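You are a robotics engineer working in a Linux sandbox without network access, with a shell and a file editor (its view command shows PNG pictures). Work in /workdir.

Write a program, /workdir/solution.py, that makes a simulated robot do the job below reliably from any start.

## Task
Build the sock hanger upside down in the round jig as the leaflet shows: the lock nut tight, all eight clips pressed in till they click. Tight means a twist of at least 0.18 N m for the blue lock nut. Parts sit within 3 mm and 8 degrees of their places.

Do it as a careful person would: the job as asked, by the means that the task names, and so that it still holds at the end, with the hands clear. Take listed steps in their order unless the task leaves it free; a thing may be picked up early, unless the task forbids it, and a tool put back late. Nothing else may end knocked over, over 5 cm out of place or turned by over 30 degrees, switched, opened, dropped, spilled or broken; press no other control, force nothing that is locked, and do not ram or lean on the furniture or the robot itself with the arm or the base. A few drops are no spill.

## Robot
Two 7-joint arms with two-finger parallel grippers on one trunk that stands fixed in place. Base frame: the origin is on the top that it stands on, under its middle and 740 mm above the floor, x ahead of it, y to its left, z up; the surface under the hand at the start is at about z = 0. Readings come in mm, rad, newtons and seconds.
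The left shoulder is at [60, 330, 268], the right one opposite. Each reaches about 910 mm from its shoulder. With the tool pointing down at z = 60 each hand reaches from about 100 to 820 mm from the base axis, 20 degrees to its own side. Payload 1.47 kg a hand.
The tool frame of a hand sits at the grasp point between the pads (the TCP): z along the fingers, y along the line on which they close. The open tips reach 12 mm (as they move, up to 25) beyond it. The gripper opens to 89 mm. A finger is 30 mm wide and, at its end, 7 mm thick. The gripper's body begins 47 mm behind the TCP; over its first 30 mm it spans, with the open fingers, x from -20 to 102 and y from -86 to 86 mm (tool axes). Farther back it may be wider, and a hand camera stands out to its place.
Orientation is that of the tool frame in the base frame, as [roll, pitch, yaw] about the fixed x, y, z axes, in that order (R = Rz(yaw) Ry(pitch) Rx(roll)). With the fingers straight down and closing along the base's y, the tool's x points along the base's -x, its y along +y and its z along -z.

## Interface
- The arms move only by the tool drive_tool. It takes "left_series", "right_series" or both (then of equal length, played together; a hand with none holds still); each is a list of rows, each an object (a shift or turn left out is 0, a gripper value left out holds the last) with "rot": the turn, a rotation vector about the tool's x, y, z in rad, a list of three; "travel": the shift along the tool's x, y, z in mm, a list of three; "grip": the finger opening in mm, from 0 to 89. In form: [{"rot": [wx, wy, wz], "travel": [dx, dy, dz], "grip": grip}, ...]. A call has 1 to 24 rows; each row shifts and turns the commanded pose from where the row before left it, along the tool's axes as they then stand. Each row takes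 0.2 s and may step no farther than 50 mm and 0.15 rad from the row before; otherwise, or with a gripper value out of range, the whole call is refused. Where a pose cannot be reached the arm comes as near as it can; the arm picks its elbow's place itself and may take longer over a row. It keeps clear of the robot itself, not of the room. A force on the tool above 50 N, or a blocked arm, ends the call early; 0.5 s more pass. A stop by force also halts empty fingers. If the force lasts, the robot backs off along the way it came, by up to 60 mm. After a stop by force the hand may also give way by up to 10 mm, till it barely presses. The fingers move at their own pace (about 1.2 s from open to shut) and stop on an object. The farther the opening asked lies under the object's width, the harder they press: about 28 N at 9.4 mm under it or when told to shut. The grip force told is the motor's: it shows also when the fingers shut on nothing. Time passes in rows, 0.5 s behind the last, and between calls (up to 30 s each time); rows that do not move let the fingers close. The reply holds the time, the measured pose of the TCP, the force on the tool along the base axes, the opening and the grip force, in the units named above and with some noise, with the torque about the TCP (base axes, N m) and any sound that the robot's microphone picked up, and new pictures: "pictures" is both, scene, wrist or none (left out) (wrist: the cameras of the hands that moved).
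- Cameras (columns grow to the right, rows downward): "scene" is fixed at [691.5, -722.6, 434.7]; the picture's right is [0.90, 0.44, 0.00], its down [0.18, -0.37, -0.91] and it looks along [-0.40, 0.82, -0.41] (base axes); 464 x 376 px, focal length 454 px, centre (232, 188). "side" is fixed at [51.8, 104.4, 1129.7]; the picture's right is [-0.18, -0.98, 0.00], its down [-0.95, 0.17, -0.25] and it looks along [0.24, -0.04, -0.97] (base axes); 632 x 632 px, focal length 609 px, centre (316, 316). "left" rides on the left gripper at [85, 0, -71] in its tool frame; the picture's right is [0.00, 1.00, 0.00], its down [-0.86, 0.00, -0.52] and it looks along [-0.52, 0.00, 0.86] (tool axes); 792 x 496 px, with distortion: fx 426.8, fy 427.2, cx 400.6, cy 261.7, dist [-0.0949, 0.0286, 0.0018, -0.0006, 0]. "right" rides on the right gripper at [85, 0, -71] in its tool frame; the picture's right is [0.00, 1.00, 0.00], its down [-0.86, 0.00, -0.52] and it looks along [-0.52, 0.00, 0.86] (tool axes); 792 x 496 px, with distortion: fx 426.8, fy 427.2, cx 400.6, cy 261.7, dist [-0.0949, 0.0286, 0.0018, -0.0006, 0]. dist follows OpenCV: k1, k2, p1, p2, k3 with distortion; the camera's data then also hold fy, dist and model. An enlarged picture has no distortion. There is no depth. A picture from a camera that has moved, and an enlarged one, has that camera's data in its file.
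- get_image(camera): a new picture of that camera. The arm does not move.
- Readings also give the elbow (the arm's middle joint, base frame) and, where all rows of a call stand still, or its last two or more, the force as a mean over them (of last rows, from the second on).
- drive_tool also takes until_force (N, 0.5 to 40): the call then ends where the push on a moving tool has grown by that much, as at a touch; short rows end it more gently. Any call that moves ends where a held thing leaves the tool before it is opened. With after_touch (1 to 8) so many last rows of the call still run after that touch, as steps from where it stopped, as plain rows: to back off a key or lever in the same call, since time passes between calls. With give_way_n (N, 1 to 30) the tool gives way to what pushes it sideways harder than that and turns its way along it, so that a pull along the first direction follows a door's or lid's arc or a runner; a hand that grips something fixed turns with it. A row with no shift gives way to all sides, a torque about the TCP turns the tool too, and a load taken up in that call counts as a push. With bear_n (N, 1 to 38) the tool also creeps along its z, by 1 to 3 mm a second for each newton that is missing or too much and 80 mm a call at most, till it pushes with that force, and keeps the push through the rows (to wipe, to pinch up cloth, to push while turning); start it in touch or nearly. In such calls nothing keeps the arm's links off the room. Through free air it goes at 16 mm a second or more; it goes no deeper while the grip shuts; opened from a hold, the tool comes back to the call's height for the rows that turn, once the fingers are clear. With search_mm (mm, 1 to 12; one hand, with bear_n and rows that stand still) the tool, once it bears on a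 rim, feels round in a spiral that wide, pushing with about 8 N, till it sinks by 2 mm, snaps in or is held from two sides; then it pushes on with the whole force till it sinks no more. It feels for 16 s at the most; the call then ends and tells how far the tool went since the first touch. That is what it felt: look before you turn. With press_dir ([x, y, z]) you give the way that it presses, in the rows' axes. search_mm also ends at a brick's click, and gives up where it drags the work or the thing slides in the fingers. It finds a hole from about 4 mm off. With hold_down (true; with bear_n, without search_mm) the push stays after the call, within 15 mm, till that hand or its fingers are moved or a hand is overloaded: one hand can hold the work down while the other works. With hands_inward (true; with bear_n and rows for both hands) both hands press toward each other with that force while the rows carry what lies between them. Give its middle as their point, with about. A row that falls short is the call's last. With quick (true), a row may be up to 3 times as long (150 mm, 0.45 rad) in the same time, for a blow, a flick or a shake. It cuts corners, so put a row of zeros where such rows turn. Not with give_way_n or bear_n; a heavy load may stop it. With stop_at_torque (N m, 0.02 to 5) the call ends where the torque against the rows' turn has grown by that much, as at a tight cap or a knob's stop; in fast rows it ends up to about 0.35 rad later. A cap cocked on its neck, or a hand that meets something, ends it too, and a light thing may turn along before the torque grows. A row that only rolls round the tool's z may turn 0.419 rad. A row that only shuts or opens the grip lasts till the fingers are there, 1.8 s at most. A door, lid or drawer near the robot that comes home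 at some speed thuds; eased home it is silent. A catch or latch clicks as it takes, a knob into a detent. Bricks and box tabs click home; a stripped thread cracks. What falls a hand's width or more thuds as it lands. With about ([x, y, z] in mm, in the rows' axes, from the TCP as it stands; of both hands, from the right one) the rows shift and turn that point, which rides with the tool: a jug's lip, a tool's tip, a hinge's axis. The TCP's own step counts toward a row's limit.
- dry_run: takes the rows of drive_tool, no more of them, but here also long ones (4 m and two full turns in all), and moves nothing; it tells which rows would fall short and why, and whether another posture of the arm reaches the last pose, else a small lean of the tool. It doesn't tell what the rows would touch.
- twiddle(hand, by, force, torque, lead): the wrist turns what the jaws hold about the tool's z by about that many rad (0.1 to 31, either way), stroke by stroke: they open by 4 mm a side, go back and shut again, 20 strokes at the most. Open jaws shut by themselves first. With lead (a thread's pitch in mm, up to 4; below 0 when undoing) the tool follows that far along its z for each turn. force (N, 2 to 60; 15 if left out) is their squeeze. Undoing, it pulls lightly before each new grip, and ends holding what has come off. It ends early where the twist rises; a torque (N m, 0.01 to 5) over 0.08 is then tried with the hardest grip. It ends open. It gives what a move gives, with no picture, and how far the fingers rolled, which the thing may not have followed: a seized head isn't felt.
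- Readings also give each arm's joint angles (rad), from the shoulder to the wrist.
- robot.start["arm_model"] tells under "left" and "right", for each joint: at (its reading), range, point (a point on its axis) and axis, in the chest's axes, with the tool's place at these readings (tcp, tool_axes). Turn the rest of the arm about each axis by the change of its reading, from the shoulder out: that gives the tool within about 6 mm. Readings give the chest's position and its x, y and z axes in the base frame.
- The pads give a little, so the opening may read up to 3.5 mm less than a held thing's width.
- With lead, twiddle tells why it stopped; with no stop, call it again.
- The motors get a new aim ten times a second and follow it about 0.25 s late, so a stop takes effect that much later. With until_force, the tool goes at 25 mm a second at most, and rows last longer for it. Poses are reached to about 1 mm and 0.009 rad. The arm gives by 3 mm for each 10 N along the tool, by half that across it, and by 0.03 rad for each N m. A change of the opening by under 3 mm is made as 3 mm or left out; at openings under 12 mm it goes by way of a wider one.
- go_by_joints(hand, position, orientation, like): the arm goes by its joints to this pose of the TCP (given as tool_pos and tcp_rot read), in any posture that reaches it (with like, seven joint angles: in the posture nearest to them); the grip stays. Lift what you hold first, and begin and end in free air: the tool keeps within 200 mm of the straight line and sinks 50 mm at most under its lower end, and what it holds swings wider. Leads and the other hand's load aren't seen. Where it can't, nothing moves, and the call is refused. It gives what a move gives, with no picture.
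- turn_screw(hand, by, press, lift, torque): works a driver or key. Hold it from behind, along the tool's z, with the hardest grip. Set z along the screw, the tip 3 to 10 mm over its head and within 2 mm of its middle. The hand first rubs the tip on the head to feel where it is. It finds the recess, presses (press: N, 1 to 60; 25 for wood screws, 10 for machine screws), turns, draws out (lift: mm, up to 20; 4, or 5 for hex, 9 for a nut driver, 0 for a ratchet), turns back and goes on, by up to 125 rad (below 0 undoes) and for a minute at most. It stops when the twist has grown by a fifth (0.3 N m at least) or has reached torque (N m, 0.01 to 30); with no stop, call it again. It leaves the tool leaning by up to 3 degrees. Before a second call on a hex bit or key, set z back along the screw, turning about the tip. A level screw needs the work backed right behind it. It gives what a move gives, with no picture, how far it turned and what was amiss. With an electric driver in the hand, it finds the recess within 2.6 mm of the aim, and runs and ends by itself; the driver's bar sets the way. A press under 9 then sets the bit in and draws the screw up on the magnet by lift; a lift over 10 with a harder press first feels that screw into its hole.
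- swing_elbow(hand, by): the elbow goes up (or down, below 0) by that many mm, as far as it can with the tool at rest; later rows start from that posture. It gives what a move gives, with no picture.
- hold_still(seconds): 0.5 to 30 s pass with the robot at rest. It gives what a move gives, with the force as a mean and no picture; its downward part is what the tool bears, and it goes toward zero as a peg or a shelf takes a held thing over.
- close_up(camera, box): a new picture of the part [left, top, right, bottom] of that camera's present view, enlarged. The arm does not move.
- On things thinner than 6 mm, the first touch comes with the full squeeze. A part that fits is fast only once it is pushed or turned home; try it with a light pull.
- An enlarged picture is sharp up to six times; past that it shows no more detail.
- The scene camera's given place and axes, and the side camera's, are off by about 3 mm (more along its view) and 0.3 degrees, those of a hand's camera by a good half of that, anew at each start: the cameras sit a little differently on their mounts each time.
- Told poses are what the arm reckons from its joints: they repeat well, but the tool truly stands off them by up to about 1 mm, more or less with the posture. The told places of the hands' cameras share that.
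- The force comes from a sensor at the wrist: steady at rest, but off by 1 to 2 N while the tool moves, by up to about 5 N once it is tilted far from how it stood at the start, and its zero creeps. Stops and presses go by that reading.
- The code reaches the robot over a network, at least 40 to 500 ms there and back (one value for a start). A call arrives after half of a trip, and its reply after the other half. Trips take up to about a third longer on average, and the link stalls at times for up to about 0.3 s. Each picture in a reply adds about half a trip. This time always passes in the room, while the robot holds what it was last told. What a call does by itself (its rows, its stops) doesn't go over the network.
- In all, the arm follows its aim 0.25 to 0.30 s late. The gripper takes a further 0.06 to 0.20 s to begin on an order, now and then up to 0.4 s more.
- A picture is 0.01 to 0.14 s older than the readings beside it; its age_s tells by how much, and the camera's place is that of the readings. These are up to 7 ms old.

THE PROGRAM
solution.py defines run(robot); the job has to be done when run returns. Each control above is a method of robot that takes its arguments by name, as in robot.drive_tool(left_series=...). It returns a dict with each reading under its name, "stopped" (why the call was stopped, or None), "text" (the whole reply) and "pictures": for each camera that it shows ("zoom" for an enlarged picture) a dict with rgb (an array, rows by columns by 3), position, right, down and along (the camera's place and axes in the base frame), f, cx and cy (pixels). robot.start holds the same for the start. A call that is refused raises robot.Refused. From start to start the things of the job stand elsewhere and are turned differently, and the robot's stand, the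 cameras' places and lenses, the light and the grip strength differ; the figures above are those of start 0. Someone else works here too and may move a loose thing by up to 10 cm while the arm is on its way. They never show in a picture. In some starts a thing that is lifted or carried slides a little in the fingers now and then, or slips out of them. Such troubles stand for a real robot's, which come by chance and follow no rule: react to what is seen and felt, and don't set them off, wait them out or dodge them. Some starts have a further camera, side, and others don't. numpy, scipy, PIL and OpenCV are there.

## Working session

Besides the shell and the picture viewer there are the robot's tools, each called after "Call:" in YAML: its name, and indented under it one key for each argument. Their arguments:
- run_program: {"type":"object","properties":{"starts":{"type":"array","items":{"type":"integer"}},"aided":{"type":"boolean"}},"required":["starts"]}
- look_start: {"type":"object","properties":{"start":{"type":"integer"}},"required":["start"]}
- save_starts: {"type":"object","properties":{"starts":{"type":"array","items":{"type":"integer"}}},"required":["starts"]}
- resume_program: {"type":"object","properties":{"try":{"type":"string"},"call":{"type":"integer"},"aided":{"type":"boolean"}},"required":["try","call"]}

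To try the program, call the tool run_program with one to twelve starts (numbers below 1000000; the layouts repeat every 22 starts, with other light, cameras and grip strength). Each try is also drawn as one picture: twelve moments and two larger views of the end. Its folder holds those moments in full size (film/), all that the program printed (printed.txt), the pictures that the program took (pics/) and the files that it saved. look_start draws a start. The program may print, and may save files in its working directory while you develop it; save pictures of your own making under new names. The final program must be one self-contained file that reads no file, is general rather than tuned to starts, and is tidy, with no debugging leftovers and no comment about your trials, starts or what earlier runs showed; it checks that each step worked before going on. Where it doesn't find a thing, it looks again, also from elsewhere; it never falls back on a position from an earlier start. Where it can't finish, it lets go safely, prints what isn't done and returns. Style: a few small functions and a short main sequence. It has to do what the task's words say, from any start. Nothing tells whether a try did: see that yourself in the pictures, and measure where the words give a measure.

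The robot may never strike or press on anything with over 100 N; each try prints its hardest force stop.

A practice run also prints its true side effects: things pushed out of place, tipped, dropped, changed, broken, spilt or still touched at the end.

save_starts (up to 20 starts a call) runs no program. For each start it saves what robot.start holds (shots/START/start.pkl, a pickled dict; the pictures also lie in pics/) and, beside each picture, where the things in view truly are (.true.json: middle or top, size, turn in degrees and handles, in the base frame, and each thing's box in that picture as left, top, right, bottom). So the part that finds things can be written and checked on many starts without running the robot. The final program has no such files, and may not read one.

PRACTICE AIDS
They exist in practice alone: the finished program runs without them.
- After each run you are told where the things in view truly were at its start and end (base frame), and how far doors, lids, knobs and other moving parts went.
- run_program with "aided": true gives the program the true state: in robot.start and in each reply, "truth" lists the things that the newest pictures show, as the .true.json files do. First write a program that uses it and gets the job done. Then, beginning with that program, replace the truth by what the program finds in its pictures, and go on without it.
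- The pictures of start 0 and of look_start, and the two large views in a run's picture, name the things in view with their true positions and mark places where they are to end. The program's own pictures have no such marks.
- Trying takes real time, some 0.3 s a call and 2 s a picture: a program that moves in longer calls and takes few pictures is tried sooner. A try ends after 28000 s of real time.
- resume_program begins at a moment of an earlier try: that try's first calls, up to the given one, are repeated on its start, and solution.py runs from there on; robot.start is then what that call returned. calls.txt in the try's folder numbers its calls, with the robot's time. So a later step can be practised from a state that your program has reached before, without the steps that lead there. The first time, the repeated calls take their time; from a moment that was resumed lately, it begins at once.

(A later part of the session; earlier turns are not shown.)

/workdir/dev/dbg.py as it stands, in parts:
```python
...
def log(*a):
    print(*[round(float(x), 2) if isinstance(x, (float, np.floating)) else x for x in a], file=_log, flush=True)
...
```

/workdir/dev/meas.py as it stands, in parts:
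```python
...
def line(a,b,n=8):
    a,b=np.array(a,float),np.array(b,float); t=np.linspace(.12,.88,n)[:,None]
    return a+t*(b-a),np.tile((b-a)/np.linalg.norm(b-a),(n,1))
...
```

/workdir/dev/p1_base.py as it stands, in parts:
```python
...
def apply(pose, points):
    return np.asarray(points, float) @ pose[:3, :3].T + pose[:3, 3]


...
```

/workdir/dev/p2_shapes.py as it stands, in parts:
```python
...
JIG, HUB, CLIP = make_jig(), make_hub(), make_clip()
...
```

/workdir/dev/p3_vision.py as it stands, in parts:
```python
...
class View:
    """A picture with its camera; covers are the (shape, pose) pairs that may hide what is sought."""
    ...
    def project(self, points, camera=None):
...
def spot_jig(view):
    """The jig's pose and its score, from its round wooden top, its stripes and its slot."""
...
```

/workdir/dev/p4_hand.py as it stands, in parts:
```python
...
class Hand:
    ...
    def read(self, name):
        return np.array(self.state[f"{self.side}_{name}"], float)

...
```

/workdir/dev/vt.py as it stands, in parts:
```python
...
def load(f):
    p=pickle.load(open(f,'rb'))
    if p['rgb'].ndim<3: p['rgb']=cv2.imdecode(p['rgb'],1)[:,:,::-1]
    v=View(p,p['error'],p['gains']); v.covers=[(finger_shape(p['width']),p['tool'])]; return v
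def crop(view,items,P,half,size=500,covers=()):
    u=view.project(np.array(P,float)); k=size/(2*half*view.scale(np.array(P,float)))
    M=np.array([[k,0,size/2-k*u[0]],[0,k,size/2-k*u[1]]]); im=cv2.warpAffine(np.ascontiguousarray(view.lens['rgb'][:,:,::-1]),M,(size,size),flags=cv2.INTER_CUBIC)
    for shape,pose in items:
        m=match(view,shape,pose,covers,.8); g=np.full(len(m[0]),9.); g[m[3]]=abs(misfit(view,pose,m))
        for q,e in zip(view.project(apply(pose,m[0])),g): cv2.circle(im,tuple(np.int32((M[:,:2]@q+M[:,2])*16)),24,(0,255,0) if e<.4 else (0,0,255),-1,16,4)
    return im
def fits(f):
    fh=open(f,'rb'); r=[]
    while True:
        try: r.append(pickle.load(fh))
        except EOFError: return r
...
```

View /tmp/a.png

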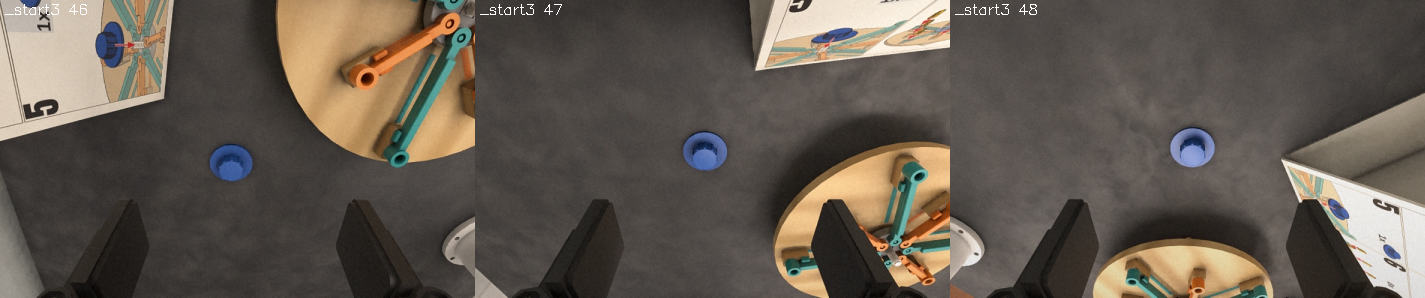

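```bash
cd /workdir; python3 - <<'E'
import pickle,numpy as np,json,glob
np.set_printoptions(precision=2,suppress=True,linewidth=150)
s=pickle.load(open('shots/0/start.pkl','rb')); m=s['arm_model']['left']
for i in range(7): print(np.array(m['range'][i]),np.array(m['point'][i]),np.array(m['axis'][i]),m['at'][i])
print(m['tcp'])
names=set()
for f in glob.glob('shots/*/pics/*.true.json'):
    t=json.load(open(f)); t=t if isinstance(t,list) else t.get('things',t)
    for x in t: names.add(x['name'])
print(names)
for k in (0,3,9,12):
    for f in sorted(glob.glob(f'shots/{k}/pics/*.true.json')):
        t=json.load(open(f)); t=t if isinstance(t,list) else t.get('things',t)
        l=[x for x in t if 'leaf' in x['name'] or 'tray' in x['name']]
        if l: print(k,[{a:b for a,b in x.items() if a!='box'} for x in l]); break
E
grep -n "" runs/014_start0/calls.txt | sed -n '150,160p' | cut -c1-100
```

```text
[-3.05  3.05] [ 60. 330.   0.] [ 0.  0. -1.] 0.90513
[-2.02  2.06] [ 60. 330.   0.] [0.79 0.62 0.  ] -0.55781
[-3.05  3.05] [-35.8 452.  248.6] [ 0.33 -0.42 -0.85] -0.30264
[-0.05  3.16] [  2.8 428.2 275.2] [ 0.59  0.79 -0.16] 2.09614
[-3.05  3.05] [283.3 232.8 355.6] [-0.8   0.6  -0.01] -0.1583
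[-1.66  3.11] [283.3 232.8 355.6] [ 0.6  0.8 -0. ] 1.58336
[-3.05  3.05] [343.9 187.2 258.6] [ 0. -0.  1.] -2.49652
[343.8, 187.3, 108.8]
{'long teal arm', 'short orange arm', 'grey pinned hub', 'yellow swivel clip', 'white hanger hook'}
150:150 250.6 s drive_tool
151:151 251.3 s drive_tool
152:152 252.9 s drive_tool
153:153 254.1 s drive_tool
154:154 255.5 s drive_tool
155:155 256.7 s drive_tool
156:156 258.7 s drive_tool
157:157 262.0 s drive_tool
158:158 262.8 s drive_tool
159:159 265.5 s dry_run
160:160 267.1 s drive_tool
```

```bash
cd /workdir; grep -E " 82[5-9]\.[0-9] s" runs/014_start6/calls.txt; cat > dev/e6.py <<'E'
import numpy as np
np.set_printoptions(precision=2,suppress=True)
def run(robot):
    def show(tag,r):
        t=[l for l in r['text'].split('\n') if not l.startswith(('left','right','chest','time_s'))]
        print(tag,r['time_s'],r['right_tool_pos'],r['right_tcp_rot'],r['right_ft_force'],r['right_torque'],' '.join(t)[:150])
    show('s',robot.start)
    for f in (12,18):
        try: show(f,robot.drive_tool(right_series=[{}]*8,bear_n=f,give_way_n=1.5))
        except robot.Refused as e: print(e); break
        show('rest',robot.hold_still(seconds=1))
    for f in (12,18):
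        show(f,robot.drive_tool(right_series=[{}]*6,bear_n=f))
        show('rest',robot.hold_still(seconds=1))
E
cp dev/e6.py solution.py
```

```text
332 825.2 s drive_tool
333 827.5 s drive_tool
334 829.6 s drive_tool
```

Call:
resume_program:
  try: "014_start6"
  call: 333

```text
start 6: the program ran to its end; ended at 845 s after 8 calls; force stops 0; side effects: sh clip6 is still touched; picture: runs/015_start6/film.png
truly, at the start (base frame, mm): white hanger hook middle [502.0, -73.0, 50.0], turned -106.0 degrees; grey pinned hub middle [531.0, -201.0, 9.0], turned -84.0 degrees; long teal arm middle [179.0, 193.0, 8.0], turned -73.0 degrees; short orange arm middle [150.0, 429.0, 8.0], turned -86.0 degrees; long teal arm middle [267.0, 288.0, 8.0], turned -103.0 degrees; short orange arm middle [190.0, 426.0, 8.0], turned -91.0 degrees; long teal arm middle [438.0, 220.0, 8.0], turned -76.0 degrees; short orange arm middle [275.0, 450.0, 8.0], turned -73.0 degrees; long teal arm middle [349.0, 296.0, 8.0], turned -62.0 degrees; short orange arm middle [446.0, 430.0, 8.0], turned -104.0 degrees; yellow swivel clip middle [303.0, -172.0, 31.0], turned -122.0 degrees; yellow swivel clip middle [278.0, -211.0, 31.0], turned -122.0 degrees; yellow swivel clip middle [254.0, -250.0, 31.0], turned -122.0 degrees; yellow swivel clip middle [229.0, -289.0, 31.0], turned -122.0 degrees; yellow swivel clip middle [345.0, -199.0, 31.0], turned -122.0 degrees; yellow swivel clip middle [321.0, -238.0, 31.0], turned -122.0 degrees
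truly, at the end (base frame, mm): white hanger hook middle [365.0, 50.0, 50.0], turned -92.0 degrees; grey pinned hub middle [365.0, 50.0, 71.0], turned -2.0 degrees; long teal arm middle [365.0, -25.0, 80.0], turned -90.0 degrees; short orange arm middle [406.0, 91.0, 80.0], turned 46.0 degrees; long teal arm middle [441.0, 50.0, 79.0], turned 1.0 degrees; short orange arm middle [325.0, 10.0, 80.0], turned -134.0 degrees; long teal arm middle [366.0, 126.0, 80.0], turned 91.0 degrees; short orange arm middle [406.0, 10.0, 80.0], turned -44.0 degrees; long teal arm middle [290.0, 50.0, 80.0], turned -179.0 degrees; short orange arm middle [324.0, 91.0, 80.0], turned 136.0 degrees; yellow swivel clip middle [303.0, -172.0, 31.0], turned -122.0 degrees; yellow swivel clip middle [278.0, -211.0, 31.0], turned -122.0 degrees; yellow swivel clip middle [254.0, -250.0, 31.0], turned -122.0 degrees; yellow swivel clip middle [229.0, -289.0, 31.0], turned -122.0 degrees; yellow swivel clip middle [345.0, -199.0, 31.0], turned -122.0 degrees; yellow swivel clip middle [320.0, -238.0, 31.0], turned -122.0 degrees
s 827.5 [493.5, 51.4, 126.9] [3.14, 0.005, -0.005] [-0.4, -0.3, 0.7] [-0.02, -0.03, 0.0] stopped in row 7 (right hand): the force on the tool changed by as much as was asked; the commanded pose now lies on the row's line, as far along as t
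12 830.0 [493.7, 51.2, 126.6] [-3.136, -0.002, -0.005] [-1.0, -0.9, 11.7] [-0.07, 0.06, 0.0] 
rest 831.9 [493.7, 51.2, 126.6] [-3.136, -0.004, -0.005] [-0.9, -1.1, 11.7] [-0.05, 0.06, 0.0] 
18 834.5 [493.6, 51.1, 126.5] [-3.133, -0.009, -0.005] [-0.8, -1.5, 18.0] [-0.11, 0.07, -0.01] 
rest 836.4 [493.6, 51.1, 126.5] [-3.133, -0.009, -0.005] [-0.8, -1.5, 17.9] [-0.11, 0.07, 0.0] 
12 838.5 [493.2, 50.9, 126.6] [-3.133, -0.007, -0.005] [0.2, 0.3, 12.2] [-0.04, 0.03, 0.0] 
rest 840.3 [493.0, 50.8, 126.4] [-3.133, -0.005, -0.005] [0.3, 0.3, 12.3] [-0.04, 0.03, 0.0] 
18 842.5 [493.5, 51.2, 126.3] [-3.131, -0.007, -0.005] [-1.4, -1.2, 18.2] [-0.12, 0.1, 0.0] 
rest 844.4 [493.6, 51.0, 126.4] [-3.131, -0.007, -0.005] [-1.2, -1.1, 18.1] [-0.11, 0.09, 0.0]
```

```bash
cd /workdir; python3 - <<'E'
import pickle,cv2,numpy as np
ims=[]
for k in (0,3,9,12,15,17):
    s=pickle.load(open(f'shots/{k}/start.pkl','rb')); ims.append(s['pictures']['scene']['rgb'][40:300,:,::-1]); print(k,list(s['pictures']),np.round(s['pictures']['scene']['position']))
cv2.imwrite('/tmp/a.png',np.vstack([np.hstack(ims[:3]),np.hstack(ims[3:])]))
E
```

```text
0 ['scene', 'right', 'left', 'side'] [ 692. -723.  435.]
3 ['scene', 'right', 'left', 'side'] [  38. -793.  538.]
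9 ['scene', 'right', 'left', 'side'] [ 263. -731.  534.]
12 ['scene', 'right', 'left', 'side'] [  66. -684.  538.]
15 ['scene', 'right', 'left', 'side'] [  355. -1184.   479.]
17 ['scene', 'right', 'left', 'side'] [  294. -1113.   726.]
```

View /tmp/a.png

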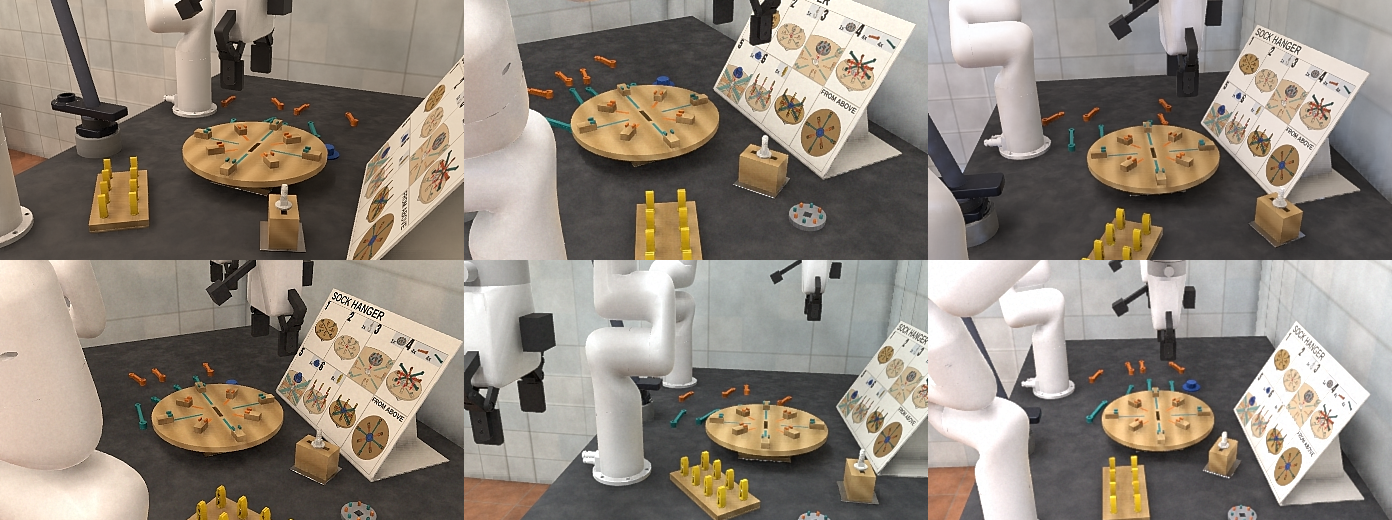

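```bash
cd /workdir; cat > /tmp/t.py <<'E'
exec(open('/workdir/dev/vt.py').read())
ims=[]
for k in range(20):
    s=pickle.load(open(f'shots/{k}/start.pkl','rb'))
    if 'side' not in s['pictures']: continue
    v=View(s['pictures']['side']); J,sc=spot_jig(v)
    grid=np.stack(np.meshgrid(np.arange(400,950,2.),np.arange(-450,450,2.),[0.]),-1)[:,:,0]
    u=v.project(grid.reshape(-1,3)).reshape(*grid.shape[:2],2).astype(np.float32)
    im=cv2.remap(np.ascontiguousarray(v.lens['rgb'][:,:,::-1]),u,None,1)
    cv2.putText(im,'%d %.0f %.0f'%(k,*J[:2,3]),(2,14),0,.5,(0,255,0),1)
    for x in range(500,900,100): cv2.line(im,((x-400)//2,0),((x-400)//2,450),(0,255,0),1)
    y=int((J[1,3]+450)/2); cv2.line(im,(0,y),(275,y),(0,0,255),1)
    ims.append(im)
print(len(ims)); ims=ims[:12]
cv2.imwrite('/tmp/a.png',np.vstack([np.hstack(ims[:6]),np.hstack(ims[6:12])]))
E
python3 /tmp/t.py
```

```text
20
```

View /tmp/a.png

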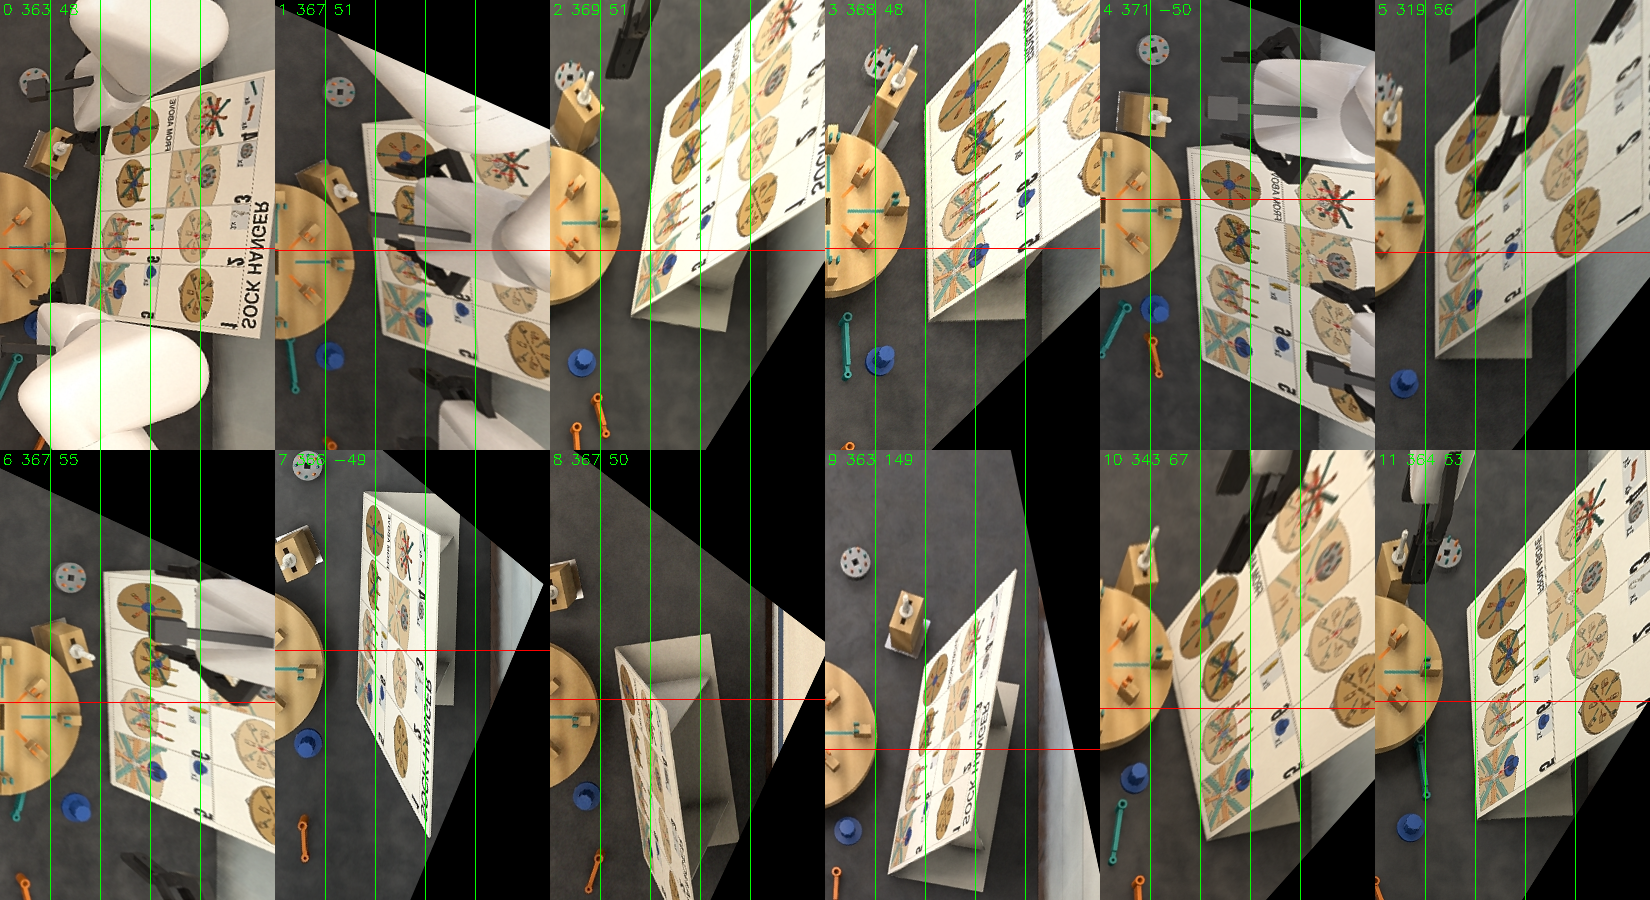

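```bash
cd /workdir; cat > dev/slides.py <<'E'
import sys,re,glob
for d in sorted(sum([glob.glob(f'/workdir/runs/{a}*') for a in sys.argv[1:]],[])):
    L=[l for l in open(d+'/log.txt')]; out=[]; n=0; name=''
    for i,l in enumerate(L):
        if l.startswith('look'): name=l.split()[1]
        if 'fit measure_load' in l and 'measure_load' not in L[i-1]:
            n+=1; f=[]
            for m in L[i:i+4]:
                if 'measure_load' not in m: break
                f.append((m.split()[2],float(m.split()[3]),[float(x) for x in re.findall(r'-?\d+\.\d+',m.split('[')[1])]))
            firm=max(f[0::2],key=lambda x:x[1]); slid=max(f[1::2],key=lambda x:x[1])
            if slid[1]>firm[1]+.12 or max(map(abs,firm[2][:2]))>1.3 or firm[1]<.55: out.append(f'  {name} {firm[0]} firm {firm[1]} {firm[2][:2]} slid {slid[1]} {slid[2]}')
    print(d[-12:],n); print('\n'.join(out))
E
python3 dev/slides.py 013 014
```

```text
s/013_start3 6
  v009 HOOK firm 0.62 [0.31, 0.09] slid 0.78 [-1.19, 0.24, -2.38, -0.32, -0.91, 0.33]
s/013_start5 19
  v009 HOOK firm 0.65 [0.36, 0.53] slid 0.8 [-1.0, 0.67, -2.16, -0.22, -0.72, 0.1]
  v043 orange firm 0.53 [2.71, 0.01] slid 0.89 [0.79, 0.07, 2.32, -0.07, -0.28, 0.04]
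  v059 CLIP firm 0.73 [-0.46, 0.68] slid 0.87 [-1.4, 0.57, -1.66, -0.29, 1.84, 1.79]
  v077 CLIP firm 0.51 [0.6, 0.68] slid 0.56 [-0.48, 0.68, -0.87, 0.23, -0.67, 0.93]
  v081 CLIP firm 0.46 [0.17, 0.37] slid 0.59 [-1.33, 0.45, -1.25, 0.07, -0.12, 1.38]
s/013_start7 19
  v010 HOOK firm 0.62 [-0.27, 0.08] slid 0.76 [-1.62, 0.12, -2.38, -0.13, -0.25, 0.4]
  v013 HUB firm 0.78 [0.14, -0.19] slid 0.92 [-0.25, -0.18, -0.86, 0.07, -0.75, -0.02]
  v024 teal firm 0.93 [-1.41, 0.01] slid 0.93 [-1.2, 0.01, -0.6, -0.01, -0.28, 0.04]
  v048 NUT firm 0.48 [0.49, -0.25] slid 0.52 [-0.34, -0.21, -0.82, -0.01, 2.02, 0.03]
  v071 CLIP firm 0.73 [-0.74, -0.17] slid 0.92 [0.52, -0.24, -1.03, -0.1, 0.15, 0.3]
  v074 CLIP firm 0.64 [-0.05, 0.08] slid 0.78 [-0.11, 0.14, -0.28, 0.04, -1.14, 0.48]
  v078 CLIP firm 0.45 [-0.12, 0.77] slid 0.49 [-0.01, -1.02, 1.45, -2.42, 0.0, 0.61]
s/014_start0 5
  v009 HOOK firm 0.69 [-0.0, 0.06] slid 0.82 [-1.63, 0.16, -2.54, -0.18, -0.85, 0.13]
s/014_start3 10
  v025 teal firm 0.9 [-1.79, -0.21] slid 0.88 [-1.55, -0.2, -0.62, 0.03, -0.37, 0.05]
  v034 orange firm 0.67 [-1.15, -0.14] slid 0.96 [-1.8, -0.15, 0.44, 0.01, 3.57, 0.13]
  v040 orange firm 0.68 [1.09, -0.53] slid 0.97 [0.89, -0.53, 0.32, -0.0, -0.87, 0.39]
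  v043 orange firm 0.57 [-1.31, 0.34] slid 0.92 [-1.95, 0.3, 1.1, -0.01, -0.4, -0.17]
s/014_start6 19
  v038 orange firm 0.78 [0.45, -0.53] slid 0.97 [0.35, -0.52, 0.05, 0.02, -0.54, 0.3]
  v044 orange firm 0.96 [1.66, 0.14] slid 0.96 [1.4, 0.15, 0.14, -0.02, -0.22, -0.18]
  v053 CLIP firm 0.62 [-0.55, -0.0] slid 0.77 [-1.46, -0.01, -0.88, -0.0, 2.94, 0.0]
  v056 CLIP firm 0.62 [1.5, 0.16] slid 0.78 [0.32, 0.18, -0.95, 0.05, 0.27, 0.21]
  v059 CLIP firm 0.44 [1.0, 0.3] slid 0.62 [1.21, 0.51, 1.56, -0.22, -7.57, 1.81]
  v062 CLIP firm 0.68 [-0.98, 0.59] slid 0.85 [-1.18, 0.44, -0.2, 0.12, -0.08, 0.69]
  v065 CLIP firm 0.68 [0.84, 0.14] slid 0.83 [0.02, 0.13, -0.61, 0.06, 0.3, -0.08]
  v071 CLIP firm 0.59 [0.89, 0.41] slid 0.75 [-0.43, 0.31, -1.0, 0.07, 0.6, 0.55]
  v075 CLIP firm 0.37 [0.4, 0.41] slid 0.79 [-1.2, 0.51, -1.57, 0.13, 0.05, 0.41]
s/014_start9 6
```

```bash
cd /workdir; cat > /tmp/t.py <<'E'
exec(open('/workdir/dev/vt.py').read())
ims=[]
for r,n in (('014_start6',53),('014_start6',59),('014_start6',75),('014_start6',71),('013_start7',78),('013_start5',81),('013_start5',77),('013_start5',59)):
    f=f'runs/{r}/v{n:03d}'; v=load(f+'.pkl'); F=fits(f+'.fit'); p=F[0][1]
    ims.append(crop(v,[(CLIP,p)],apply(p,(0,0,5)),24,380))
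cv2.imwrite('/tmp/a.png',np.vstack([np.hstack(ims[:4]),np.hstack(ims[4:])]))
E
python3 /tmp/t.py
```

```text
(no output)
```

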